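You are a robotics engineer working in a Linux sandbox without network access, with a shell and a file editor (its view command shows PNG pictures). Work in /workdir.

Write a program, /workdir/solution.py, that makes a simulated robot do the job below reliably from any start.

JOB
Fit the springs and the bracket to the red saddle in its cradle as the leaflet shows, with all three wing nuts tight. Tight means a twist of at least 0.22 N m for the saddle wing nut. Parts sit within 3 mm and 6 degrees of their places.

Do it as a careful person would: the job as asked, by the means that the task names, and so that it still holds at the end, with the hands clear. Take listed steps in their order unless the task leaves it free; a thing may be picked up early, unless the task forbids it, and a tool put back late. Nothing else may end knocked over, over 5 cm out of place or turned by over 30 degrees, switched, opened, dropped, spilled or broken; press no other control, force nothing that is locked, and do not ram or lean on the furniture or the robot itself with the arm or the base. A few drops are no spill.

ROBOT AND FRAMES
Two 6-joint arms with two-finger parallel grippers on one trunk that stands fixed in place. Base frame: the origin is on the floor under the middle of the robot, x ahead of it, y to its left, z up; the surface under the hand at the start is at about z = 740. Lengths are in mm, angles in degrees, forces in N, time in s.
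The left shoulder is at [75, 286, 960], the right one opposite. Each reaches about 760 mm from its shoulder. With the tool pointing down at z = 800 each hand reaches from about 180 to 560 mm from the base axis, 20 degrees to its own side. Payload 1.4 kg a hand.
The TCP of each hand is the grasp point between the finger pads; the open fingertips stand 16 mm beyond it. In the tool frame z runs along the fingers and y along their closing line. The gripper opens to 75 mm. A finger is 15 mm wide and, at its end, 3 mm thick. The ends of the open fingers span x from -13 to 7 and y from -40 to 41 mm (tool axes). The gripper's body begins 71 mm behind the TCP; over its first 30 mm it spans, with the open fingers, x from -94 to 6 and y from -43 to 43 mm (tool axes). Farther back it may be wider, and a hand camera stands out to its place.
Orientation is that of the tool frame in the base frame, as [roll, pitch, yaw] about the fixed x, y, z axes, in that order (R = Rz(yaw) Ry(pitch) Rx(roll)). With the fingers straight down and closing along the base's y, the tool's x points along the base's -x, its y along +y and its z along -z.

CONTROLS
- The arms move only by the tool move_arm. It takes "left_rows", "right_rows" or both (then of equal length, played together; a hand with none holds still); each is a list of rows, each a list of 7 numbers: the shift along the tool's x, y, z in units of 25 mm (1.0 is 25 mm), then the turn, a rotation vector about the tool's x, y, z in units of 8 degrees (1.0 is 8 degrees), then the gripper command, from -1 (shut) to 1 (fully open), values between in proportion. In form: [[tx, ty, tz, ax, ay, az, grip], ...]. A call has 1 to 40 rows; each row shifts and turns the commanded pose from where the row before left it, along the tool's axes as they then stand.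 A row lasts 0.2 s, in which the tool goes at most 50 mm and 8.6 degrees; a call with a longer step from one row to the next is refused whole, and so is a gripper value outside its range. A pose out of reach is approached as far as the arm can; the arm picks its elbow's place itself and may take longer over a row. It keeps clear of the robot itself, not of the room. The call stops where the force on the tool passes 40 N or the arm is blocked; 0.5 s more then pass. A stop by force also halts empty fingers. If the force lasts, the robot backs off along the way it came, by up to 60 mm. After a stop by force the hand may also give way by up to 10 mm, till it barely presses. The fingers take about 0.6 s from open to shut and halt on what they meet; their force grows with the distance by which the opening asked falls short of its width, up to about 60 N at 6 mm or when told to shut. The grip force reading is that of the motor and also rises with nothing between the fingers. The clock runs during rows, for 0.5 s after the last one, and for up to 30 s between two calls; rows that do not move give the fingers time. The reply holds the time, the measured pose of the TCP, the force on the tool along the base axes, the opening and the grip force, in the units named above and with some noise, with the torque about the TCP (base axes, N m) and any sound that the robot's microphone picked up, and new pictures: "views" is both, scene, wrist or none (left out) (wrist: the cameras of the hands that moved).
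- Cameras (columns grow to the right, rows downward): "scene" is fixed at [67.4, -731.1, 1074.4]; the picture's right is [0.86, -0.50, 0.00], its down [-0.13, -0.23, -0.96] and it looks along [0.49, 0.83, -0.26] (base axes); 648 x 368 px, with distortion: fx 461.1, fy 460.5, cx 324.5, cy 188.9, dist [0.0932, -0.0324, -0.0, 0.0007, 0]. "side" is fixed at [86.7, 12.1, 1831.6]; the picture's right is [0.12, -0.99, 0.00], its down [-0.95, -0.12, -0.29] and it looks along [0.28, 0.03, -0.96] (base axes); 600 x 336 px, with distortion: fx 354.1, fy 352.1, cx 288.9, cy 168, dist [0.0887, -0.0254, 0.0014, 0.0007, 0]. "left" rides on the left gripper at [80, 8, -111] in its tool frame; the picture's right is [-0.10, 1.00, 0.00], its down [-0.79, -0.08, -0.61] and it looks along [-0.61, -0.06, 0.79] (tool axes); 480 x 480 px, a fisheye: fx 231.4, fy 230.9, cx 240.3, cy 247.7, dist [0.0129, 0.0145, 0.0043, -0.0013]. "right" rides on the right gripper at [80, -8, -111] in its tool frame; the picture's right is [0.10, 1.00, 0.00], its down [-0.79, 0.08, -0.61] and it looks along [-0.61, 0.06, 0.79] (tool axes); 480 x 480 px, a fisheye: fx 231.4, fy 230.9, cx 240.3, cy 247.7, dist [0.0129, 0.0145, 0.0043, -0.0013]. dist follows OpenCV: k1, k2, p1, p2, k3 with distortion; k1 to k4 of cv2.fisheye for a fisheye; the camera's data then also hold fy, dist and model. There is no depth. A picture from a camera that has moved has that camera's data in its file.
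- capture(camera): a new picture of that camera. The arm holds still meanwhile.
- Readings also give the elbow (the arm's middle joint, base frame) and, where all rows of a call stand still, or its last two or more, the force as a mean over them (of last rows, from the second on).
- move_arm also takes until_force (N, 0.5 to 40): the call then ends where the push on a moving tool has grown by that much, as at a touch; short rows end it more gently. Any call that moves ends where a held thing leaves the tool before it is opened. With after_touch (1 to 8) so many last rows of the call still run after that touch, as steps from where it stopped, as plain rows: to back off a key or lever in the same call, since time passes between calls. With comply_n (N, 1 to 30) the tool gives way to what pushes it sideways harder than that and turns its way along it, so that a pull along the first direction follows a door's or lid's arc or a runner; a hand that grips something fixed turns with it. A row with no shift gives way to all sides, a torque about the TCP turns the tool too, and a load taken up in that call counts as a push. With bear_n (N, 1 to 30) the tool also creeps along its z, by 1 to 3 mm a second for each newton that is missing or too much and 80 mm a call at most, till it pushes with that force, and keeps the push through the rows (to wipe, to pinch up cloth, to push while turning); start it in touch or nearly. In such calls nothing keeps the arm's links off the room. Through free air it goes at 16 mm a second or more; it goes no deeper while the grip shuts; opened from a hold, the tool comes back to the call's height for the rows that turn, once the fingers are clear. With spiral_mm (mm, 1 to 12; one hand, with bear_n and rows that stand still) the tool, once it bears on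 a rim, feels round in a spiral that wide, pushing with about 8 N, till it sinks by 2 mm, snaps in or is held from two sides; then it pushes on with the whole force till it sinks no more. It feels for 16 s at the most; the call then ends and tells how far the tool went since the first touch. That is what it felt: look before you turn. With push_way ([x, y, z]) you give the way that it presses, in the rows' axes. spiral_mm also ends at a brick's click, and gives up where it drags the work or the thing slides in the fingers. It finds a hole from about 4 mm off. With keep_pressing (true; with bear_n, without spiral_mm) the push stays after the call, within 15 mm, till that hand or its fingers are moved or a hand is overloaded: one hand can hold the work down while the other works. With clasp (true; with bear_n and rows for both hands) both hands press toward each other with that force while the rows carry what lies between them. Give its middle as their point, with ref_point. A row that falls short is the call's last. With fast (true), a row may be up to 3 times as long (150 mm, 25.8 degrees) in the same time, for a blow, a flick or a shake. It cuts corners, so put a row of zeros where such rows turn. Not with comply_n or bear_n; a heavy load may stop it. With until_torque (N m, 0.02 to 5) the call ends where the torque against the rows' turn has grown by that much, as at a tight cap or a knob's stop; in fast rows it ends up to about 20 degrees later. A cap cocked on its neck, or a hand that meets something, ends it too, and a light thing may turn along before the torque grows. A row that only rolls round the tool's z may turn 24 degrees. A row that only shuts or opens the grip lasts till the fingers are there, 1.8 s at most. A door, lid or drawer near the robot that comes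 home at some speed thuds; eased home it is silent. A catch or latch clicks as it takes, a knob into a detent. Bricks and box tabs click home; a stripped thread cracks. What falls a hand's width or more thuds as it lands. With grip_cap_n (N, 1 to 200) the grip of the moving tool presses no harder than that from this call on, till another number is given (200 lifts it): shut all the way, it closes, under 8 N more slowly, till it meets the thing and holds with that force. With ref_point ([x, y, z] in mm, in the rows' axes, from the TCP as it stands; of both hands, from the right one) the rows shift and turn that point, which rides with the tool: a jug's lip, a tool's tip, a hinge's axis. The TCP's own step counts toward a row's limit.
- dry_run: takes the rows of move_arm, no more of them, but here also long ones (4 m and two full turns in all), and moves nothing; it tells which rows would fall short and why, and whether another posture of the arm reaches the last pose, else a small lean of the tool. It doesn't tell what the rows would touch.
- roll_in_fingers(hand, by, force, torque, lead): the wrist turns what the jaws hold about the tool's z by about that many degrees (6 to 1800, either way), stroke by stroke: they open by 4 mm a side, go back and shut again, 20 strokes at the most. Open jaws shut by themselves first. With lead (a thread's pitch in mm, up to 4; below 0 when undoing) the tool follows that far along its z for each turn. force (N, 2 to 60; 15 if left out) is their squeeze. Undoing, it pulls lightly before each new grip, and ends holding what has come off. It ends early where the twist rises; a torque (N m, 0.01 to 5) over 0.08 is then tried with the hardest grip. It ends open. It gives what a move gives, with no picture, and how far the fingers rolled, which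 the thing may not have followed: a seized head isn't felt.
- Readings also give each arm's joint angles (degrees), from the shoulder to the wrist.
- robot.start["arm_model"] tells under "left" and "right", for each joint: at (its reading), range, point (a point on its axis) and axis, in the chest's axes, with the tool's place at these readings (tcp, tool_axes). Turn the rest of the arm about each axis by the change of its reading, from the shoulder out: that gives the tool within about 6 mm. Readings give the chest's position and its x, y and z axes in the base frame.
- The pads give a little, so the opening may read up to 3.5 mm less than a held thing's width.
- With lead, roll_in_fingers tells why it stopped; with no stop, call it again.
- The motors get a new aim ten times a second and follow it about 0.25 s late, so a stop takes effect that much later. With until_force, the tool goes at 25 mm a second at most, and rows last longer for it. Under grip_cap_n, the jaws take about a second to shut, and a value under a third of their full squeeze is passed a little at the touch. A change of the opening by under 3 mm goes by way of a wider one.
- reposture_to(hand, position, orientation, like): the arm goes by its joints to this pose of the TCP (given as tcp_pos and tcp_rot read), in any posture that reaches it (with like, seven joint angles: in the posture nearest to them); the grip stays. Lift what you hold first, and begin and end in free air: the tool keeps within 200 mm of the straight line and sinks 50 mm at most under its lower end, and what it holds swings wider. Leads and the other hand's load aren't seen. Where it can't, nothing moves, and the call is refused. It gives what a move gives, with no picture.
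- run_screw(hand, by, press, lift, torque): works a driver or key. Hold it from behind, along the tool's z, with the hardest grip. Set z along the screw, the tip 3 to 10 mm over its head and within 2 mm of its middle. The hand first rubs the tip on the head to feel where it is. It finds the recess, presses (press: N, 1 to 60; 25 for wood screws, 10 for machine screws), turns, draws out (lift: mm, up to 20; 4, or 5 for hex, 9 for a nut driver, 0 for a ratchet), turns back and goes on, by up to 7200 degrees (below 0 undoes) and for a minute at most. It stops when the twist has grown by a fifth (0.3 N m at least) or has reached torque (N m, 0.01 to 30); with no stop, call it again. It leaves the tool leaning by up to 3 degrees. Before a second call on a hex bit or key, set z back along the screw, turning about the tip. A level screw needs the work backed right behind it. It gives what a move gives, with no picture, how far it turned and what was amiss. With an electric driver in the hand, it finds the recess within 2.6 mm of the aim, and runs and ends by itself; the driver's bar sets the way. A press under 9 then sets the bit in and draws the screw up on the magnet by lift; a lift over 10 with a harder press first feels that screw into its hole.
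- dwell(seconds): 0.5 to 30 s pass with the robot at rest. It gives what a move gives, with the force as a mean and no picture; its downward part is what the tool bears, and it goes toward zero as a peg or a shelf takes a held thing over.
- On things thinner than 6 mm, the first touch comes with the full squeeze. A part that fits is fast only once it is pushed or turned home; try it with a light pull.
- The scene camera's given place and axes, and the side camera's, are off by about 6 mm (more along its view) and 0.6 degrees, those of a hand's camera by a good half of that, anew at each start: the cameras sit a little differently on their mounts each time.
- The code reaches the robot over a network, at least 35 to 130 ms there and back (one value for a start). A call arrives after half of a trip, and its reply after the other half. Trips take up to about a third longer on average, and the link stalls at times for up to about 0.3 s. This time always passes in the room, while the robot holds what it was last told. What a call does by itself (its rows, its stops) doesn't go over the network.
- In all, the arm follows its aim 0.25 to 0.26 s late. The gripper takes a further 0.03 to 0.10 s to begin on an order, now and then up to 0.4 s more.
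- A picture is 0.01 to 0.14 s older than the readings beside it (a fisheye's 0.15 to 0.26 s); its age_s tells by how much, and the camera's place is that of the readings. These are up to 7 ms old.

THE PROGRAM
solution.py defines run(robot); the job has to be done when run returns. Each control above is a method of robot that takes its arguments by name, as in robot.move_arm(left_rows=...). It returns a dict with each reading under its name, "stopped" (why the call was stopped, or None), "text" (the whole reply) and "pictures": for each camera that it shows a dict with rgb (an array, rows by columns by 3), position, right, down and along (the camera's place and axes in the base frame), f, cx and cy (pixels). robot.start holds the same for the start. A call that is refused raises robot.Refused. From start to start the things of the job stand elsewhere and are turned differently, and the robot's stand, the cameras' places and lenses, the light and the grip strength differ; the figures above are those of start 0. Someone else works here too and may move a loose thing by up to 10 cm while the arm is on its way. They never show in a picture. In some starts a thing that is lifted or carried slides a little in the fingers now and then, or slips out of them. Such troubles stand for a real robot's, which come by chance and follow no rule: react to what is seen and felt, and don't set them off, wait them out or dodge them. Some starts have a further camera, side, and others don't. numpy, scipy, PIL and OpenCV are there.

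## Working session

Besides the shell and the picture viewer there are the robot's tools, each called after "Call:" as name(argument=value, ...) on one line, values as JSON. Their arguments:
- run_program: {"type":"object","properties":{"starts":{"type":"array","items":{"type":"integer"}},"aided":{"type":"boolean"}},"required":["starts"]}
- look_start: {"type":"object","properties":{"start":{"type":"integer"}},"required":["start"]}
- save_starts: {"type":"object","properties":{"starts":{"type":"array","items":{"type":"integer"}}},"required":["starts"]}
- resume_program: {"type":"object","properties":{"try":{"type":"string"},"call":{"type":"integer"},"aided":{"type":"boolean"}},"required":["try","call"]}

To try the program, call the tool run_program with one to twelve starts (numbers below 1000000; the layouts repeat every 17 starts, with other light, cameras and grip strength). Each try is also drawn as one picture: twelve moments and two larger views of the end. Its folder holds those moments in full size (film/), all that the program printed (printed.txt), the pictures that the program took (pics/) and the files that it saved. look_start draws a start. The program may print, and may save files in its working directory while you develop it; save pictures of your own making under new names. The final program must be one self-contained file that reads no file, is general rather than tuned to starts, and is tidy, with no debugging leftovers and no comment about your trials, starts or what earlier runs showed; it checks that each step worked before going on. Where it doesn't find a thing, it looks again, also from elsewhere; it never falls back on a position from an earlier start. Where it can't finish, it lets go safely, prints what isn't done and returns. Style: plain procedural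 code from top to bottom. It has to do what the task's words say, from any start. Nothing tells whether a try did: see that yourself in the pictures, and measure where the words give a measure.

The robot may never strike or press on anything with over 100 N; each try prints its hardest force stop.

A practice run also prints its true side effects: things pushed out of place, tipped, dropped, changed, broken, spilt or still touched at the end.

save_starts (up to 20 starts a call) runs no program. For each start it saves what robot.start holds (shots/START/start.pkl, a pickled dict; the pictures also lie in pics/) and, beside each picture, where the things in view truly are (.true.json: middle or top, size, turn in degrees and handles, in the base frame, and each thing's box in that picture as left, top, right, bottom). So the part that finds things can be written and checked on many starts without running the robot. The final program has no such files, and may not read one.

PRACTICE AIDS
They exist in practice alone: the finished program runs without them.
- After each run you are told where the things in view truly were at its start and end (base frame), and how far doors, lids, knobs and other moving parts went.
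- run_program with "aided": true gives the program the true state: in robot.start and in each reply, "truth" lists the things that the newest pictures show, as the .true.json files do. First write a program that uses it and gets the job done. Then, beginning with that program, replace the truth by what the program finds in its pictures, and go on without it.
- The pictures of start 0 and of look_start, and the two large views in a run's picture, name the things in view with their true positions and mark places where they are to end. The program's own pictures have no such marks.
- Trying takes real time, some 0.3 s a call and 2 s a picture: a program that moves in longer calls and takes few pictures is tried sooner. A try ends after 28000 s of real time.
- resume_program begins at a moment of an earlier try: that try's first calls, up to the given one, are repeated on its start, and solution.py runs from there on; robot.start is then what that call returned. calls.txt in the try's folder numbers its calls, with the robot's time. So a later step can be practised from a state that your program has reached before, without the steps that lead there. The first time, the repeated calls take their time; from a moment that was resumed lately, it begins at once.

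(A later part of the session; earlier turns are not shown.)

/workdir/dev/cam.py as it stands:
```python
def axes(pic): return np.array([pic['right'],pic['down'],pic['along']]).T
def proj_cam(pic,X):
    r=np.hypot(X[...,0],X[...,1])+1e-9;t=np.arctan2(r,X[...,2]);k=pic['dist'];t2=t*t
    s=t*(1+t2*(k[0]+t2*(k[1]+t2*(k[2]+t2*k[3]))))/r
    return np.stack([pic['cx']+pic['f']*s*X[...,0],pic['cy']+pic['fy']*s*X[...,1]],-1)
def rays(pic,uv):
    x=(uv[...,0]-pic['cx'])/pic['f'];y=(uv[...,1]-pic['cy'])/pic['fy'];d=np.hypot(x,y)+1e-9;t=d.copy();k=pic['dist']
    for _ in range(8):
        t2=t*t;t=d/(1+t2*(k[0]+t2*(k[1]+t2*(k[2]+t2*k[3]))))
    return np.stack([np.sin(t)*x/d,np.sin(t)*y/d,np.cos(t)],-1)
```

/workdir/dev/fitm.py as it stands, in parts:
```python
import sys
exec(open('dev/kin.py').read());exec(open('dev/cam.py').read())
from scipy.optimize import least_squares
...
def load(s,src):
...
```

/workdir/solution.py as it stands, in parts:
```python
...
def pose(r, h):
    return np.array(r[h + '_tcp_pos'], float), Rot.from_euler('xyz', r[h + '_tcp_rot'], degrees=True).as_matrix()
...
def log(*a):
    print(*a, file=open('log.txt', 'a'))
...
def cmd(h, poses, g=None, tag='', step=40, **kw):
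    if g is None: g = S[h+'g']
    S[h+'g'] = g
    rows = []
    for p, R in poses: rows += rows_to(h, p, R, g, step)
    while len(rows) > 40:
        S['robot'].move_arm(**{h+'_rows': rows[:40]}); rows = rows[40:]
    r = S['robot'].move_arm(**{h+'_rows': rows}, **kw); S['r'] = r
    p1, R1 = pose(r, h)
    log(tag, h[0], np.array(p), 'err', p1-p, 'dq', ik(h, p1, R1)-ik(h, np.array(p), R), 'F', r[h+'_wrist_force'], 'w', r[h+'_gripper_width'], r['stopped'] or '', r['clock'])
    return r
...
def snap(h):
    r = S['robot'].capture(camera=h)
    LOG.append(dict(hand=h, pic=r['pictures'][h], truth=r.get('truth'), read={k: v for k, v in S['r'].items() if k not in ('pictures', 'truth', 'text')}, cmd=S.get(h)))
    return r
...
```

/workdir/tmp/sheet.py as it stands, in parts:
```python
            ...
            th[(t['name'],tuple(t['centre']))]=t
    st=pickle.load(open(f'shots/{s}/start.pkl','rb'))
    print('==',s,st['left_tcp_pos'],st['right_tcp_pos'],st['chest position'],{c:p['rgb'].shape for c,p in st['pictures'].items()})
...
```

View /workdir/tmp/a.png

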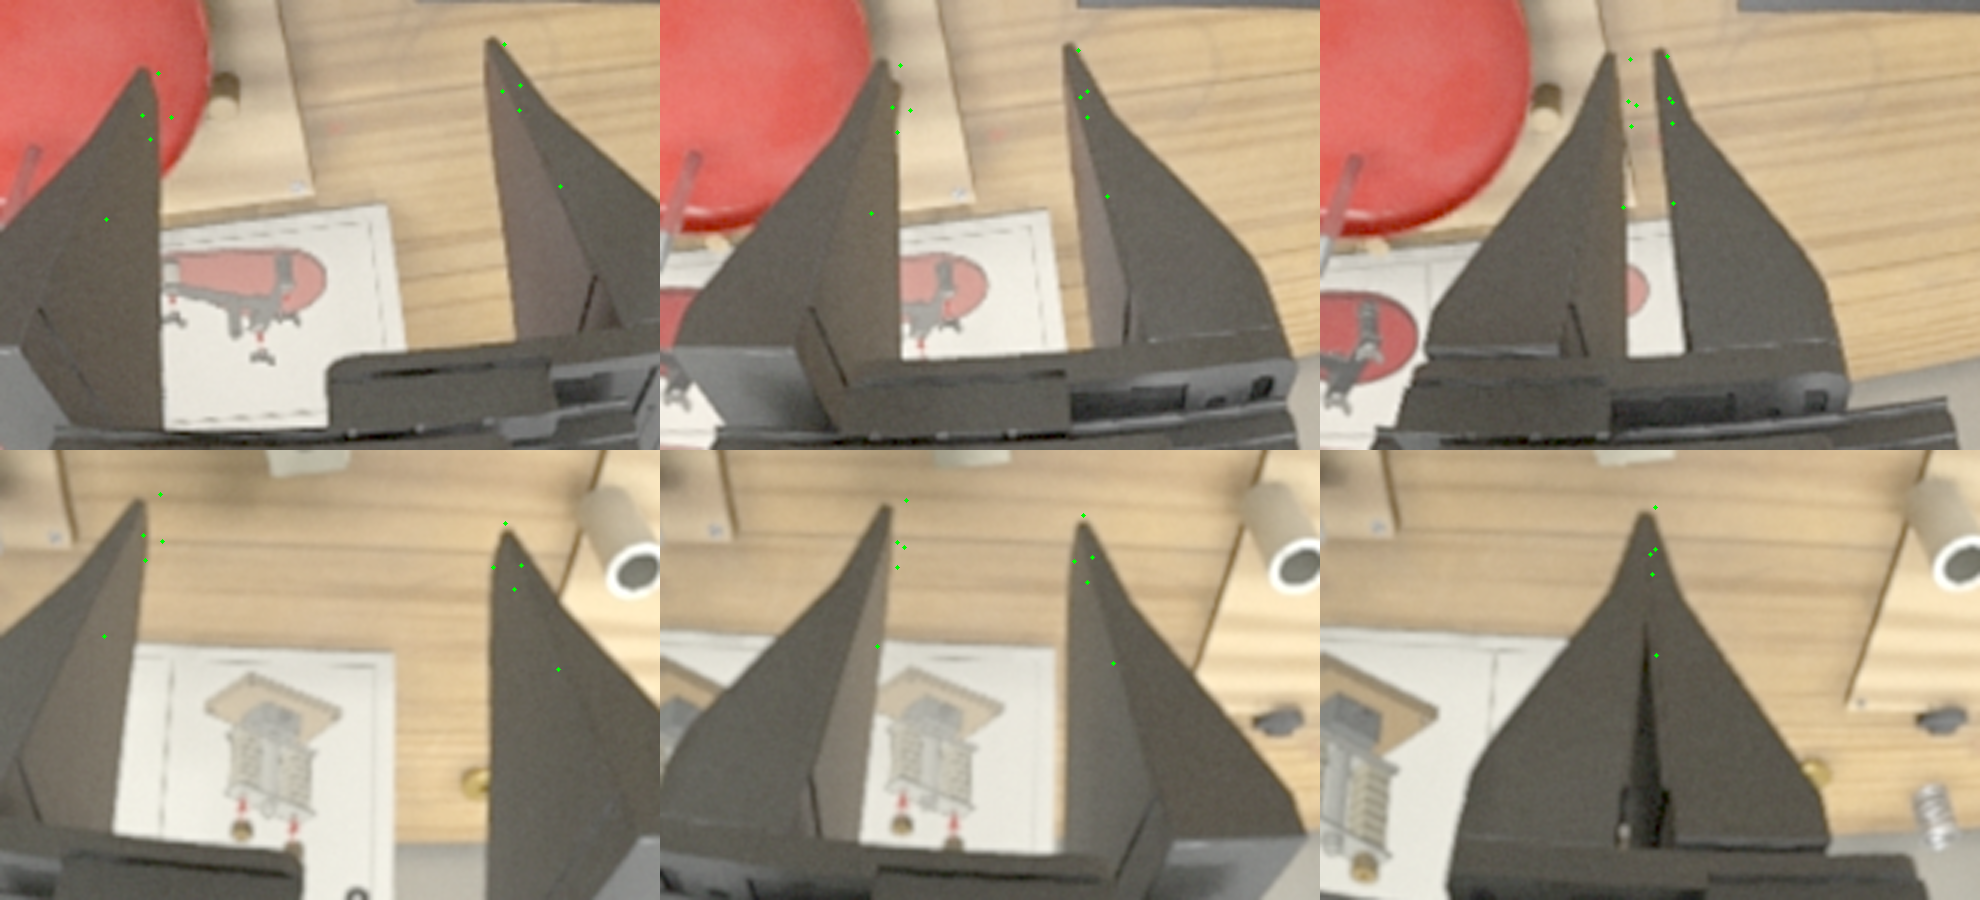

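```bash
cd /workdir
mkdir -p src; cat > src/10_geometry.py <<'E'
import cv2
import numpy as np
from scipy.spatial.transform import Rotation

HANDS = ("left", "right")
UP = np.array([0.0, 0.0, 1.0])


# ---------------------------------------------------------------- geometry
# A pose is a pair (position, rotation matrix). Lengths are in mm, angles in degrees.

def unit(v):
    return v / (np.linalg.norm(v, axis=-1, keepdims=True) + 1e-12)


def rot(vector):
    return cv2.Rodrigues(np.radians(np.array(vector, float)))[0]


def rotvec(matrix):
    return Rotation.from_matrix(matrix).as_rotvec(degrees=True)


def angle(a, b):
    return np.degrees(np.arccos(np.clip(unit(a) @ unit(b), -1, 1)))


def swing(a, b):
    """The shortest rotation that takes direction a to direction b."""
    return rot(unit(np.cross(a, b) + [1e-9, 0, 0]) * angle(a, b))


def compose(a, b):
    return a[0] + a[1] @ b[0], a[1] @ b[1]


def invert(pose):
    return -pose[1].T @ pose[0], pose[1].T


def apply(pose, points):
    return np.asarray(points) @ pose[1].T + pose[0]


def local(pose, points):
    return (np.asarray(points) - pose[0]) @ pose[1]


def shifted(pose, by):
    return pose[0] + by, pose[1]


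def turned(pose, vector, about):
    turn = rot(vector)
    return about + turn @ (pose[0] - about), turn @ pose[1]


def pointing(yaw, tilt, roll=0):
    """Tool axes: fingers down, leaning by tilt toward the heading yaw, then rolled."""
    return rot([0, 0, yaw]) @ rot([0, 180 - tilt, 0]) @ rot([0, 0, roll])


# ---------------------------------------------------------------- kinematics
# Joints: base turn, shoulder, elbow, wrist pitch, wrist side, roll.

BASE = {"left": np.array([60.0, 300.0, 960.0]), "right": np.array([60.0, -300.0, 960.0])}
SHOULDER, UPPER_ARM, FOREARM, ELBOW_BEND, WRIST = 20.0, 264.0, 252.24, 13.761, 74.0
TOOL = np.array([44.0, 0.0, 166.3])
JOINT_LOW = np.array([-140.0, -85.0, 19.0, -87.0, -86.0, -117.0])
JOINT_HIGH = np.array([140.0, 116.0, 172.0, 87.0, 86.0, 117.0])
LINK_WEIGHT = np.array([12.8, 8.8, 4.5, 3.4, 6.9])


def chain(hand, q):
    """The tool's pose, and a point on and the direction of each joint's axis."""
    plane = rot([0, 0, q[0]])
    pitch = np.radians([q[1], q[1] + q[2] - ELBOW_BEND, q[1] + q[2] + q[3]])
    links = np.outer(np.sin(pitch), plane[:, 0]) + np.outer(np.cos(pitch), UP)
    points = np.cumsum([BASE[hand], SHOULDER * plane[:, 0], UPPER_ARM * links[0],
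                        FOREARM * links[1], WRIST * links[2], np.zeros(3)], axis=0)
    wrist = plane @ rot([0, q[1] + q[2] + q[3], 0])
    tool = wrist @ rot([q[4], 0, 0]) @ rot([0, 0, q[5]])
    axes = np.array([UP, plane[:, 1], plane[:, 1], plane[:, 1], wrist[:, 0], tool[:, 2]])
    return (points[5] + tool @ TOOL, tool), points, axes


def forward(hand, q):
    return chain(hand, q)[0]


def inverse(hand, pose):
    """Joint angles for one pose or a stack of them; out of reach, the elbow leaves its range."""
    position, tool = pose
    w = position - tool @ TOOL - BASE[hand]
    turn = np.arctan2(w[..., 1], w[..., 0])
    cos, sin = np.cos(turn)[..., None], np.sin(turn)[..., None]
    out = cos * tool[..., 0, :] + sin * tool[..., 1, :]
    side = cos * tool[..., 1, :] - sin * tool[..., 0, :]
    pitch = np.arctan2(out[..., 2], tool[..., 2, 2]) % (2 * np.pi)
    u = np.hypot(w[..., 0], w[..., 1]) - SHOULDER - WRIST * np.sin(pitch)
    v = w[..., 2] - WRIST * np.cos(pitch)
    stretch = (u * u + v * v - UPPER_ARM ** 2 - FOREARM ** 2) / (2 * UPPER_ARM * FOREARM)
    bend = np.arccos(np.clip(stretch, -1, 1))
    shoulder = np.arctan2(u, v) - np.arctan2(FOREARM * np.sin(bend), UPPER_ARM + FOREARM * np.cos(bend))
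    elbow = bend + np.radians(ELBOW_BEND)
    return np.degrees(np.stack([turn, shoulder, elbow - np.maximum(stretch - 1, 0), pitch - shoulder - elbow,
                                -np.arcsin(np.clip(side[..., 2], -1, 1)),
                                np.arctan2(side[..., 0], side[..., 1])], axis=-1))


def gravity_torque(hand, q):
    """The torque (N m) that the arm's weight puts on each joint."""
    (_, tool), points, axes = chain(hand, q)
    centres = np.vstack([(points[1:5] + points[2:6]) / 2, points[5] + tool @ [5, 0, 70]])
    borne = np.triu(np.ones((6, 5)), -1) * LINK_WEIGHT
    lever = borne @ centres - borne.sum(1)[:, None] * points
    return (lever[:, 0] * axes[:, 1] - lever[:, 1] * axes[:, 0]) / 1000


E
cat > dev/fing.py <<'E'
import pickle
exec(open('src/10_geometry.py').read());exec(open('dev/cam.py').read())
from scipy.optimize import least_squares
np.set_printoptions(suppress=True, precision=2, linewidth=200)
CAM={'left':(np.array([80.3,8,-111]),rot([-28.44,-31.36,91.78])),'right':(np.array([80.3,-8,-111]),rot([-30.56,-27.7,81.11]))}
P=[]
for s in range(17):
    st=pickle.load(open(f'shots/{s}/start.pkl','rb'))
    for k,h in enumerate(HANDS): P.append((2*s+k,h,st['pictures'][h],75.))
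for e in pickle.load(open('runs/005_start0/log.pkl','rb'))[:8]:
    h=e['hand'];P.append((HANDS.index(h),h,e['pic'],e['read'][h+'_gripper_width']))
def model(a,w):
    X=[];T=[]
    for s in (-1,1):
        C=np.array([[a[0],a[1],-18],[a[2],a[3],16],[5.5,a[3],16],[5.5,a[4],16],[a[5],a[6],-4]]);C[:,1]=s*(C[:,1]+w/2)
        for i,t in enumerate([np.linspace(0,.92,14),np.linspace(.2,.7,4),np.array([.5]),np.linspace(.2,1,10)]):
            X.append(C[i]+t[:,None]*(C[i+1]-C[i]));T.append(np.tile(s*unit(C[i+1]-C[i]),(len(t),1)))
    return np.vstack(X),np.vstack(T)
def pr(c,h,m,X): return proj_cam(c,(X-CAM[h][0]-m[:3])@(rot(m[3:])@CAM[h][1]))
import sys
gam=float(sys.argv[1])
a0=np.array([-32,1,-4,0,2.5,6.5,6.5]);x=np.r_[a0,np.zeros(34*6)]
for it,L in enumerate((12,8,5,3,2,2)):
    M=[]
    for k,h,c,w in P:
        X,T=model(x[:7],w);m=x[7+6*k:13+6*k];u=pr(c,h,m,X);t=unit(pr(c,h,m,X+.1*T)-u);n=np.c_[t[:,1],-t[:,0]]
        g=cv2.GaussianBlur((c['rgb'].astype(np.float32)/255)**gam@np.float32([.4,.45,.15]),(0,0),.6);st=np.arange(-L,L+.01,.25)
        if L>4: g=np.log(g+.03)
        pf=cv2.remap(g,(u[:,None]+st[:,None]*n[:,None]).astype(np.float32),None,cv2.INTER_CUBIC);d=pf[:,4:]-pf[:,:-4]
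        wgt=np.maximum(d-.7*d.max(1,keepdims=True),0)+1e-12;M.append((u+n*((wgt@st[2:-2])/wgt.sum(1))[:,None],n))
    def f(x):
        return np.r_[np.concatenate([((pr(c,h,x[7+6*k:13+6*k],model(x[:7],w)[0])-u)*n).sum(1) for (k,h,c,w),(u,n) in zip(P,M)])/(L/8),(x[:7]-a0)/(3 if it>1 else .01),x[7:]/np.tile([5,5,5,.4,.4,.4],34)]
    r=least_squares(f,x,loss='soft_l1',max_nfev=6);x=r.x;print(L,x[:7],np.median(abs(r.fun))*L/8)
m=x[7:].reshape(17,2,6);print(m.mean(0),m.std(0),m[:4]);print(np.median(r.fun[:len(P)*58].reshape(-1,58),0)/4)
E
time python3 dev/fing.py 1;  python3 dev/fing.py 2.2 | sed -n 6,9p
```

```text
12 [-32.     1.    -4.     0.09   2.5    6.5    6.5 ] 0.7230829758348771
8 [-32.     0.99  -4.     0.26   2.51   6.49   6.49] 0.3428061943072781
5 [-32.19   0.98  -5.19   0.51   3.13   6.24   6.1 ] 0.18955217942958094
3 [-32.55   0.81  -6.21   0.36   3.13   6.43   6.02] 0.15094155745371624
2 [-32.67   0.85  -6.51   0.38   3.13   6.41   6.06] 0.13387352500510052
2 [-35.24   1.07  -6.91   0.16   2.83   5.65   6.25] 0.10996000779533432
[[-0.26  0.03  0.64 -0.09 -0.04 -0.16]
 [-1.51  1.38  1.16 -0.14  0.04  0.01]] [[2.93 1.01 3.58 0.17 0.18 0.14]
 [2.7  1.54 3.39 0.11 0.22 0.16]] [[[ 1.34  1.66 -4.88 -0.49 -0.27 -0.46]
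  [-2.19  1.4   2.78 -0.22  0.59 -0.13]]

 [[-1.45 -0.77  3.64 -0.09  0.29 -0.16]
  [-3.5   1.31  2.22 -0.1  -0.18  0.13]]

 [[-2.18 -1.67  2.    0.02  0.36 -0.25]
  [-3.75  4.94  3.56  0.06 -0.3  -0.19]]

 [[ 4.94 -0.08 -4.13  0.18  0.1  -0.24]
  [-6.37 -0.55  6.01 -0.18  0.01 -0.  ]]]
[ 0.19  0.14  0.12  0.02  0.   -0.07 -0.14 -0.24 -0.29 -0.25  0.03  0.1   0.23  0.36 -0.02 -0.03 -0.02  0.05  0.01  0.01  0.    0.01 -0.01  0.01  0.02 -0.    0.03  0.04  0.03  0.19  0.18  0.08  0.07
 -0.04 -0.17 -0.19 -0.2  -0.26 -0.18 -0.1   0.04  0.18  0.36  0.01 -0.01 -0.    0.09 -0.02  0.02 -0.01 -0.01 -0.02  0.05 -0.03 -0.01 -0.02 -0.02 -0.05]
2 [-36.99   1.04  -7.58  -0.16   2.86   5.18   6.5 ] 0.1286461740176953
[[-1.56 -0.08  0.46 -0.11  0.35 -0.19]
 [-3.    1.33  0.89 -0.18  0.5   0.03]] [[3.14 1.16 3.72 0.22 0.37 0.18]
 [2.81 1.98 3.81 0.25 0.54 0.21]] [[[-0.1   1.48 -5.04 -0.5   0.14 -0.53]
real	0m58.304s
user	1m2.500s
sys	0m0.366s
```

```bash
cd /workdir; cat > src/20_camera.py <<'E'
# ---------------------------------------------------------------- true hand and camera poses
# The readings come from the motors. Each arm's errors are one vector: six joint offsets, six
# flexes (degrees per N m), six backlashes, and the camera's shift and turn on its mount.

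MOUNT = {"left": (np.array([80.3, 8.0, -111.0]), rot([-28.44, -31.36, 91.78])),
         "right": (np.array([80.3, -8.0, -111.0]), rot([-30.56, -27.70, 81.11]))}
USUAL_ERROR = np.r_[np.zeros(6), 0, 0.05, 0.04, 0.3, 0.9, 0, 0.14, 0.02, 0, 0, 0.08, 0.06, np.zeros(6)]
ERROR_SPREAD = np.r_[1, 1, 1, 4, 4, 4, 1e-3, 0.03, 0.03, 0.1, 0.3, 1e-3,
                     0.03, 0.01, 0.01, 0.01, 0.02, 0.02, 4, 2, 4, 0.3, 0.3, 0.3]
TIP = 16.0
FULL_OPENING = 75.0

arms = {hand: {"error": USUAL_ERROR.copy()} for hand in HANDS}


def true_tool(hand, q, lag, error):
    play = np.tanh(lag / 0.1)
    return forward(hand, q + error[:6] + error[6:12] * gravity_torque(hand, q) - error[12:18] * play)


def true_mount(hand, error):
    return MOUNT[hand][0] + error[18:21], rot(error[21:24]) @ MOUNT[hand][1]


def project(picture, points, camera=None):
    x = local(camera or picture["camera"], points)
    r = np.hypot(x[..., 0], x[..., 1]) + 1e-9
    theta = np.arctan2(r, x[..., 2])
    scale = theta * np.polyval(picture["lens"], theta * theta) / r
    return picture["middle"] + picture["focus"] * scale[..., None] * x[..., :2]


def lens_rays(picture, pixels):
    """Directions, in the camera's own axes, in which these pixels look."""
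    xy = (pixels - picture["middle"]) / picture["focus"]
    bent = np.linalg.norm(xy, axis=-1, keepdims=True) + 1e-9
    theta = bent
    for _ in range(6):
        theta = bent / np.polyval(picture["lens"], theta * theta)
    return np.concatenate([np.sin(theta) * xy / bent, np.cos(theta)], axis=-1)


def on_level(picture, pixels, z):
    eye, axes = picture["camera"]
    rays = lens_rays(picture, np.asarray(pixels, float)) @ axes.T
    return eye + rays * (z - eye[2]) / np.minimum(rays[..., 2:], -1e-3)


def sample(image, pixels, method=cv2.INTER_LINEAR):
    pixels = np.asarray(pixels, np.float32)
    if pixels.ndim == 2:
        return cv2.remap(image, pixels[None], None, method)[0]
    return cv2.remap(image, pixels, None, method)


def open_view(picture):
    """Mask of the pixels that show the room and not the gripper or the lens's rim."""
    mask = np.zeros(picture["rgb"].shape[:2], np.uint8)
    cv2.circle(mask, tuple(int(v) for v in picture["middle"]), int(1.1 * picture["focus"][0]), 1, -1)
    mount = true_mount(picture["hand"], arms[picture["hand"]]["error"])
    pieces = [[(x, y, -58) for x in (8, -90) for y in np.linspace(-60, 60, 9)]
              + [(8, -60, -100), (8, 60, -100), (-10, -45, -190), (-10, 45, -190)]]
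    sections = [(TIP, 5.6, -6.5, 3.0), (-4, 6.0, -23, 6.4), (-42, 7.0, -55, 19.0), (-60, 8.0, -70, 21.5)]
    for side in (-1, 1):
        for pair in zip(sections, sections[1:]):
            pieces.append([(x, side * (picture["width"] / 2 + y), z)
                           for z, front, back, thick in pair for x in (front, back) for y in (0, thick)])
    for corners in pieces:
        hull = cv2.convexHull(np.int32(16 * project(picture, np.array(corners), mount)))
        cv2.fillConvexPoly(mask, hull, 0, shift=4)
    return cv2.erode(mask, np.ones((3, 3)), borderValue=0)


def locate_picture(picture):
    hand = picture["hand"]
    error = arms[hand]["error"]
    picture["tool"] = true_tool(hand, picture["q"], picture["lag"], error)
    picture["camera"] = compose(picture["tool"], true_mount(hand, error))
    picture["open"] = open_view(picture)


def make_picture(hand, shot, q, lag, width):
    colour = cv2.GaussianBlur(np.float32(shot["rgb"]) / 255, (0, 0), 0.6)
    picture = {"hand": hand, "q": q, "lag": lag, "width": width, "rgb": shot["rgb"], "colour": colour,
               "dark": -np.log(colour[..., :2].mean(2) + 0.3),
               "middle": np.array([shot["cx"], shot["cy"]]), "focus": np.array([shot["f"], shot["fy"]]),
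               "lens": np.r_[np.asarray(shot["dist"])[::-1], 1.0]}
    locate_picture(picture)
    return picture


# ---------------------------------------------------------------- fitting outlines to pictures
# An outline is a list of (points, tangents, outward directions, channel). In a named channel the
# thing is brighter than its surroundings; in "colour" any change counts as an edge.

def polyline(corners, spacing):
    """Evenly spread points along a line through the corners, and their tangents."""
    corners = np.array(corners, float)
    points, tangents = [], []
    for a, b in zip(corners, corners[1:]):
        n = max(1, int(round(np.linalg.norm(b - a) / spacing)))
        points.append(a + (np.arange(n)[:, None] + 0.5) / n * (b - a))
        tangents.append(np.tile(unit(b - a), (n, 1)))
    return np.vstack(points), np.vstack(tangents)


def find_edges(picture, points, tangents, outward, channel, reach):
    """For each point: how far off its edge lies (px), how strong it is, and that distance's gradient."""
    steps = np.vstack([np.zeros(3), 0.05 * np.eye(3)])
    pixels = project(picture, points[:, None] + steps)
    slope = (pixels[:, 1:] - pixels[:, :1]) / 0.05
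    along = np.einsum("ni,nij->nj", tangents, slope)
    normal = unit(along[:, ::-1] * [1, -1])
    normal *= np.where(np.einsum("ni,nij,nj->n", outward, slope, normal) < 0, -1, 1)[:, None]
    offsets = np.arange(-reach - 1, reach + 1.01, 0.5)
    line = pixels[:, :1] + offsets[:, None] * normal[:, None]
    profile = sample(picture[channel], line, cv2.INTER_CUBIC)
    drop = profile[:, :-2] - profile[:, 2:]
    if channel == "colour":
        drop = np.linalg.norm(drop, axis=2) / (profile.mean((1, 2))[:, None] + 0.3)
    visible = sample(picture["open"], line, cv2.INTER_NEAREST)
    before, peak, after = drop[:, :-2], drop[:, 1:-1], drop[:, 2:]
    merit = np.where((peak >= before) & (peak > after), np.maximum(peak, 0), 0) * visible[:, :-4] * visible[:, 4:]
    best = (np.arange(len(points)), (np.sqrt(merit) * np.exp(-0.5 * (offsets[2:-2] / reach) ** 2)).argmax(1))
    fine = 0.25 * (before[best] - after[best]) / np.minimum(before[best] - 2 * peak[best] + after[best], -1e-6)
    strength = np.where(visible[:, len(offsets) // 2] > 0, merit[best], np.nan)
    return offsets[2:-2][best[1]] + np.clip(fine, -0.25, 0.25), strength, np.einsum("nij,nj->ni", slope, normal)


def fit_pose(outline, pose, pictures, spread, reaches, prior=None, axes=np.eye(3)):
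    """Move a thing till its outline lies on the pictures' edges.

    outline(eye) gives the outline in the thing's frame. spread tells how far the thing may shift
    and turn from the prior pose, along the given axes. Returns the pose and the share of the
    visible outline that lies on an edge."""
    prior = prior or pose
    hold = np.kron(np.eye(2), axes.T) / np.array(spread, float)[:, None]
    support = 0.0
    for reach in reaches:
        rows, misses = [hold], [hold @ np.r_[prior[0] - pose[0], rotvec(prior[1] @ pose[1].T)]]
        found = total = 0
        for picture in pictures:
            for points, tangents, outward, channel in outline(local(pose, picture["camera"][0])):
                if len(points) == 0:
                    continue
                arm = points @ pose[1].T
                miss, strength, slope = find_edges(picture, pose[0] + arm, tangents @ pose[1].T,
                                                   outward @ pose[1].T, channel, reach)
                trust = np.clip(np.nan_to_num(strength) / 0.12 - 0.15, 0, 1)
                scale = 0.2 * reach
                weight = trust / np.sqrt(1 + (miss / (1.5 * scale)) ** 2) / (2 * scale)
                rows.append(weight[:, None] * np.c_[slope, np.radians(np.cross(arm, slope))])
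                misses.append(weight * miss)
                found += (np.sqrt(trust) * np.exp(-miss ** 2)).sum()
                total += np.isfinite(strength).sum()
        step = np.linalg.lstsq(np.vstack(rows), np.concatenate(misses), rcond=None)[0]
        pose = pose[0] + step[:3], rot(step[3:]) @ pose[1]
        support = found / max(total, 20)
    return pose, support


# ---------------------------------------------------------------- self-calibration

def finger_outline(width):
    outline = []
    for side in (-1, 1):
        corners = np.array([(-35, 0.95, -18), (-15.8, 0.65, 4.5), (-6.3, 0.15, TIP), (5.5, 0.15, TIP),
                            (5.5, 2.83, TIP), (5.65, 6.25, -4)])
        corners[:, 1] = side * (corners[:, 1] + width / 2)
        points, tangents = polyline(corners, 2.0)
        outward = side * np.cross(tangents, [-0.6, 0, 0.8])
        outline.append((points, tangents, outward, "dark"))
    return outline


def fingertips_seen(picture):
    """Where the middle between the fingertips lies in the camera's frame."""
    bare = dict(picture, camera=MOUNT[picture["hand"]], open=np.ones_like(picture["open"]))
    outline = finger_outline(picture["width"])
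    pose, _ = fit_pose(lambda eye: outline, (np.zeros(3), np.eye(3)), [bare],
                       [5, 3, 5, 0.3, 0.3, 0.3], [14, 10, 6, 4, 2, 1.5])
    return local(bare["camera"], apply(pose, [0, 0, TIP]))


def level_grid(low, high, z, step=1.0):
    x, y = np.meshgrid(np.arange(low[0], high[0], step), np.arange(low[1], high[1], step), indexing="ij")
    return np.stack([x, y, np.full_like(x, z)], axis=-1)


def bench_features(picture):
    """SIFT features of the picture laid flat on the bench: their rays, looks and rough places."""
    eye = picture["camera"][0]
    grid = level_grid(eye[:2] - [150, 350], eye[:2] + [400, 350], 750.0)
    pixels = project(picture, grid)
    flat = np.uint8(sample(picture["rgb"], pixels, cv2.INTER_CUBIC) @ np.float32([0, 0.4, 0.6]))
    mask = sample(cv2.erode(picture["open"], np.ones((19, 19))), pixels, cv2.INTER_NEAREST)
    sift = cv2.SIFT_create(1500, contrastThreshold=0.015)
    spots = {spot.pt: cv2.KeyPoint(*spot.pt, spot.size, 0, 0, spot.octave)
             for spot in sift.detect(flat, mask) if spot.size < 14}
    spots, looks = sift.compute(flat, list(spots.values()))
    if len(spots) < 10:
        return None
    places = grid[0, 0] + np.array([(spot.pt[1], spot.pt[0], 0) for spot in spots])
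    return unit(local(picture["camera"], places)), np.sqrt(looks / looks.sum(1, keepdims=True)), places


def match_features(pictures):
    """Pairs of picture numbers, and the two rays that see the same spot in them."""
    features = [(i, f) for i, f in enumerate(map(bench_features, pictures)) if f]
    pairs, rays = [], []
    for n, (i, a) in enumerate(features):
        for j, b in features[:n]:
            apart = np.abs(a[2][:, None, :2] - b[2][:, :2]).max(2)
            unlike = np.sqrt(np.maximum(2 - 2 * a[1] @ b[1].T, 0)) + (apart > 80)
            best = unlike.argmin(1)
            first, second = np.partition(unlike, 1, axis=1)[:, :2].T
            good = (unlike.argmin(0)[best] == np.arange(len(best))) & (first < 0.42) & (first < 0.75 * second)
            pairs += [(i, j)] * int(good.sum())
            rays.append(np.stack([a[0][good], b[0][best[good]]], axis=1))
    return np.array(pairs), np.vstack(rays)


def calibrate(pictures):
    """Find both arms' errors, so that rays to the same spot meet and the fingertips are where they are seen."""
    tips = {hand: np.median([fingertips_seen(p) for p in pictures if p["hand"] == hand and p["width"] > 70], axis=0)
            for hand in HANDS}
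    pairs, rays = match_features(pictures)

    def misfits(x):
        errors = dict(zip(HANDS, x.reshape(2, -1)))
        mounts = {hand: true_mount(hand, errors[hand]) for hand in HANDS}
        cameras = [compose(true_tool(p["hand"], p["q"], p["lag"], errors[p["hand"]]), mounts[p["hand"]])
                   for p in pictures]
        eyes = np.array([camera[0] for camera in cameras])[pairs]
        seen = (np.array([camera[1] for camera in cameras])[pairs] @ rays[..., None])[..., 0]
        normals = np.cross(unit(eyes[:, :1] - eyes[:, 1:]), seen)
        gaps = (normals[:, 0] * seen[:, 1]).sum(1) / np.sqrt((normals ** 2).sum((1, 2)))
        fingers = [local(mounts[hand], [0, 0, TIP]) - tips[hand] for hand in HANDS]
        return np.r_[gaps * pictures[0]["focus"][0], np.ravel(fingers) / 0.2,
                     ((x.reshape(2, -1) - USUAL_ERROR) / ERROR_SPREAD).ravel()]

    x = np.concatenate([arms[hand]["error"] for hand in HANDS])
    free = np.flatnonzero(np.tile(ERROR_SPREAD, 2) > 2e-3)
    for scale in (10, 6, 3, 1.5, 0.8, 0.5, 0.4, 0.4, 0.4):
        now = misfits(x)
        slopes = np.array([(misfits(x + 0.01 * np.eye(len(x))[k]) - now) / 0.01 for k in free]).T
        weight, step = np.ones(len(now)), np.zeros(len(free))
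        for _ in range(4):
            gaps = (now + slopes @ step)[:len(pairs)]
            weight[:len(pairs)] = 1 / np.sqrt(1 + (gaps / scale) ** 2) / (1 + scale)
            step = np.linalg.lstsq(slopes * weight[:, None], -now * weight, rcond=None)[0]
        x[free] += step
    for hand, error in zip(HANDS, x.reshape(2, -1)):
        arms[hand]["error"] = error
    for picture in pictures:
        locate_picture(picture)
    return np.median(np.abs(gaps)) < 0.6


E
cat > dev/lib.py <<'E'
import pickle,glob,time,sys,json,os
for _f in sorted(glob.glob('/workdir/src/*.py')): exec(compile(open(_f).read(),_f,'exec'))
np.set_printoptions(suppress=True, precision=2, linewidth=200)
def rd(r,h): return np.array(r[h+'_tcp_pos'],float),Rotation.from_euler('xyz',r[h+'_tcp_rot'],degrees=True).as_matrix()
def old_pics(s,cal=True,run='004'):
    L=pickle.load(open(f'/workdir/runs/{run}_start{s}/log.pkl','rb'));P=[];T={}
    for h in HANDS: arms[h]['error']=pickle.load(open(f'/workdir/tmp/cal{s}.pkl','rb'))[h] if cal else USUAL_ERROR.copy()
    for e in L:
        h=e['hand'];q=inverse(h,rd(e['read'],h));P.append(make_picture(h,e['pic'],q,inverse(h,e['cmd'])-q,e['read'][h+'_gripper_width']))
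        for t in e['truth']:
            if not any(k[0]==t['name'] and np.abs(np.array(k[1])-t['centre']).max()<4 for k in T): T[(t['name'],tuple(t['centre']))]=t
    return P,list(T.values())
def grid_img(ims,cols):
    ims=list(ims)
    while len(ims)%cols: ims.append(ims[0]*0)
    return np.vstack([np.hstack(ims[i:i+cols]) for i in range(0,len(ims),cols)])
E
cat > dev/t_cal.py <<'E'
exec(open('dev/lib.py').read())
for s in (17,18,19,20,22,24,25,26,27,29):
    P,T=old_pics(s,False)
    if s<19: print(np.std([fingertips_seen(p) for p in P[:27]],0),np.std([fingertips_seen(p) for p in P[27:]],0))
    t=time.time();ok=calibrate(P[:11]+P[27:38]);t=time.time()-t
    for p in P: locate_picture(p)
    A=[p['tool'] for p in P]
    calibrate(P[5:24]+P[32:]);pickle.dump({h:arms[h]['error'] for h in HANDS},open(f'tmp/cal{s}.pkl','wb'))
    for p in P: locate_picture(p)
    d=np.array([np.r_[a[0]-p['tool'][0],rotvec(a[1]@p['tool'][1].T)] for a,p in zip(A,P)])
    print(s,ok,'%.1fs'%t,'diff',d.mean(0),d.std(0))
    for h in HANDS: print('  ',arms[h]['error'][[0,1,2,3,4,5,7,8,9,10,12,13,16,17,18,19,20,21,22,23]])
E
time python3 dev/t_cal.py
```

```text
[0.63 0.25 2.41] [0.76 0.58 2.31]
17 True 23.0s diff [ 0.49 -0.21 -1.94 -0.04  0.22  0.08] [0.27 0.36 0.3  0.13 0.06 0.09]
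   [-0.42 -0.29 -0.29 -2.72 -1.94  2.1   0.06  0.04  0.43  1.05  0.16  0.02  0.09  0.04  2.83  0.51  2.13 -0.21  0.15 -0.05]
   [ 0.23 -0.43  0.11 -2.92  0.56  3.48  0.06  0.04  0.37  1.2   0.16  0.01  0.09  0.05  4.62  6.17 -1.96 -0.06  0.15 -0.3 ]
[0.04 0.11 0.15] [0.04 0.06 0.13]
18 True 11.2s diff [ 1.4  -0.71 -1.36  0.   -0.07 -0.17] [0.74 0.86 0.26 0.05 0.04 0.12]
   [ 0.75 -0.58  0.45  1.5  -1.06 -5.36  0.06  0.04  0.36  0.9   0.1   0.02  0.09  0.06  3.28  0.81 -4.96  0.01 -0.4  -0.08]
   [ 0.95 -0.42 -0.02 -0.13  0.97  3.32  0.05  0.04  0.36  1.49  0.14  0.03  0.07  0.05 -2.26 -1.2  -1.35 -0.14 -0.26 -0.01]
19 True 14.6s diff [ 1.46  0.52 -0.64 -0.03 -0.01  0.09] [0.41 0.62 0.35 0.08 0.05 0.07]
   [-3.91 -0.57  0.32 -2.15 -2.34 -0.13  0.07  0.06  0.37  1.15  0.14  0.02  0.07  0.04  0.28  1.29  1.71  0.08 -0.24 -0.01]
   [-3.49  0.34  0.46  5.49 -0.94  1.03  0.04  0.07  0.51  1.34  0.18  0.03  0.09  0.04  1.56 -1.19 -0.8  -0.42  0.27 -0.06]
20 True 12.8s diff [-0.44 -1.25  0.6   0.01  0.19 -0.06] [0.54 0.28 0.76 0.14 0.1  0.02]
   [ 0.58  0.29  0.31  1.29 -1.05 -1.34  0.03  0.05  0.38  1.19  0.12  0.02  0.05  0.07 -1.11 -0.69  4.83 -0.44 -0.14 -0.13]
   [ 1.55  0.19 -0.01 -0.46  2.27  1.28  0.04  0.05  0.45  1.09  0.15  0.03  0.09  0.07  3.73 -1.78 -1.67 -0.1  -0.18 -0.06]
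22 True 13.7s diff [-0.29  0.09 -3.4  -0.11  0.02 -0.02] [0.33 0.31 0.52 0.05 0.08 0.07]
   [ 0.82  0.38 -0.49  2.34  0.97 -0.9   0.05  0.07  0.39  1.2   0.14  0.03  0.06  0.07  0.92  1.45 -1.49  0.16 -0.12 -0.14]
   [ 1.14 -0.13 -0.3   0.94  2.06  2.59  0.07  0.05  0.44  1.65  0.13  0.03  0.09  0.03 -1.13  2.54 -1.07 -0.27 -0.43 -0.26]
24 True 14.6s diff [-0.01 -0.72 -0.99 -0.02  0.17  0.08] [0.39 0.22 0.28 0.11 0.07 0.11]
   [-1.39  0.37  0.33 -2.25  0.02  1.28  0.06  0.03  0.39  1.23  0.14  0.02  0.06  0.07  2.61  1.37 -1.55  0.18  0.33 -0.06]
   [-1.24  0.67  0.57  0.98  0.47 -0.18  0.05  0.02  0.27  1.71  0.14  0.03  0.04  0.06  2.13  2.82  2.65 -0.11 -0.42 -0.24]
25 True 11.6s diff [ 0.45 -1.01  0.77 -0.04  0.07  0.05] [0.47 0.32 0.27 0.11 0.11 0.06]
   [ 0.75 -0.06  0.31  1.29 -0.37 -1.03  0.05  0.08  0.42  1.16  0.16  0.03  0.08  0.07 -0.94  1.9   1.58  0.08 -0.14 -0.24]
   [ 0.94 -0.04  0.42 -0.83  0.77  1.75  0.05  0.06  0.41  1.37  0.17  0.03  0.09  0.07  0.76  0.06  5.05 -0.19 -0.13 -0.27]
26 True 10.8s diff [-0.5  -1.05  2.76 -0.01 -0.5  -0.08] [1.04 0.48 0.87 0.25 0.08 0.18]
   [ 1.31  0.16  0.07  0.31 -1.43 -1.76  0.07  0.05  0.47  1.35  0.09  0.03  0.07  0.06 -0.02  2.58  2.77 -0.29 -0.55 -0.22]
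   [ 1.64  0.44 -0.37 -3.26  0.73  4.05  0.05  0.04  0.45  1.36  0.15  0.02  0.08  0.04 -0.17 -0.43  3.84 -0.2  -0.37 -0.07]
27 True 16.4s diff [-0.47 -0.93  2.06  0.04 -0.23 -0.01] [1.09 0.62 0.77 0.16 0.1  0.14]
   [ 0.94  0.44  0.27  1.85 -0.35  3.76  0.05  0.06  0.47  1.48  0.09  0.01  0.11  0.05 -1.82  1.89  2.44  0.1  -0.21 -0.38]
   [ 0.66  0.77 -0.22 -0.57 -1.5  -1.75  0.03  0.03  0.43  1.91  0.15 -0.01  0.08  0.05  0.73 -2.83 -2.35 -0.49 -0.42 -0.02]
29 True 8.6s diff [-0.09  0.27 -0.41  0.09  0.43  0.14] [1.4  0.95 1.25 0.37 0.43 0.19]
   [-0.12 -1.06  1.24  2.04 -1.02  0.08  0.09  0.05  0.44  1.06  0.16  0.02  0.08  0.07 -0.21  0.76  7.34  0.35 -0.21 -0.07]
   [ 0.1   0.66 -0.72  3.3   0.15  1.5   0.04  0.06  0.36  1.44  0.16  0.04  0.07  0.07  2.22  2.66  1.83  0.15 -0.05 -0.27]
real	8m28.494s
user	14m2.907s
sys	0m5.063s
```

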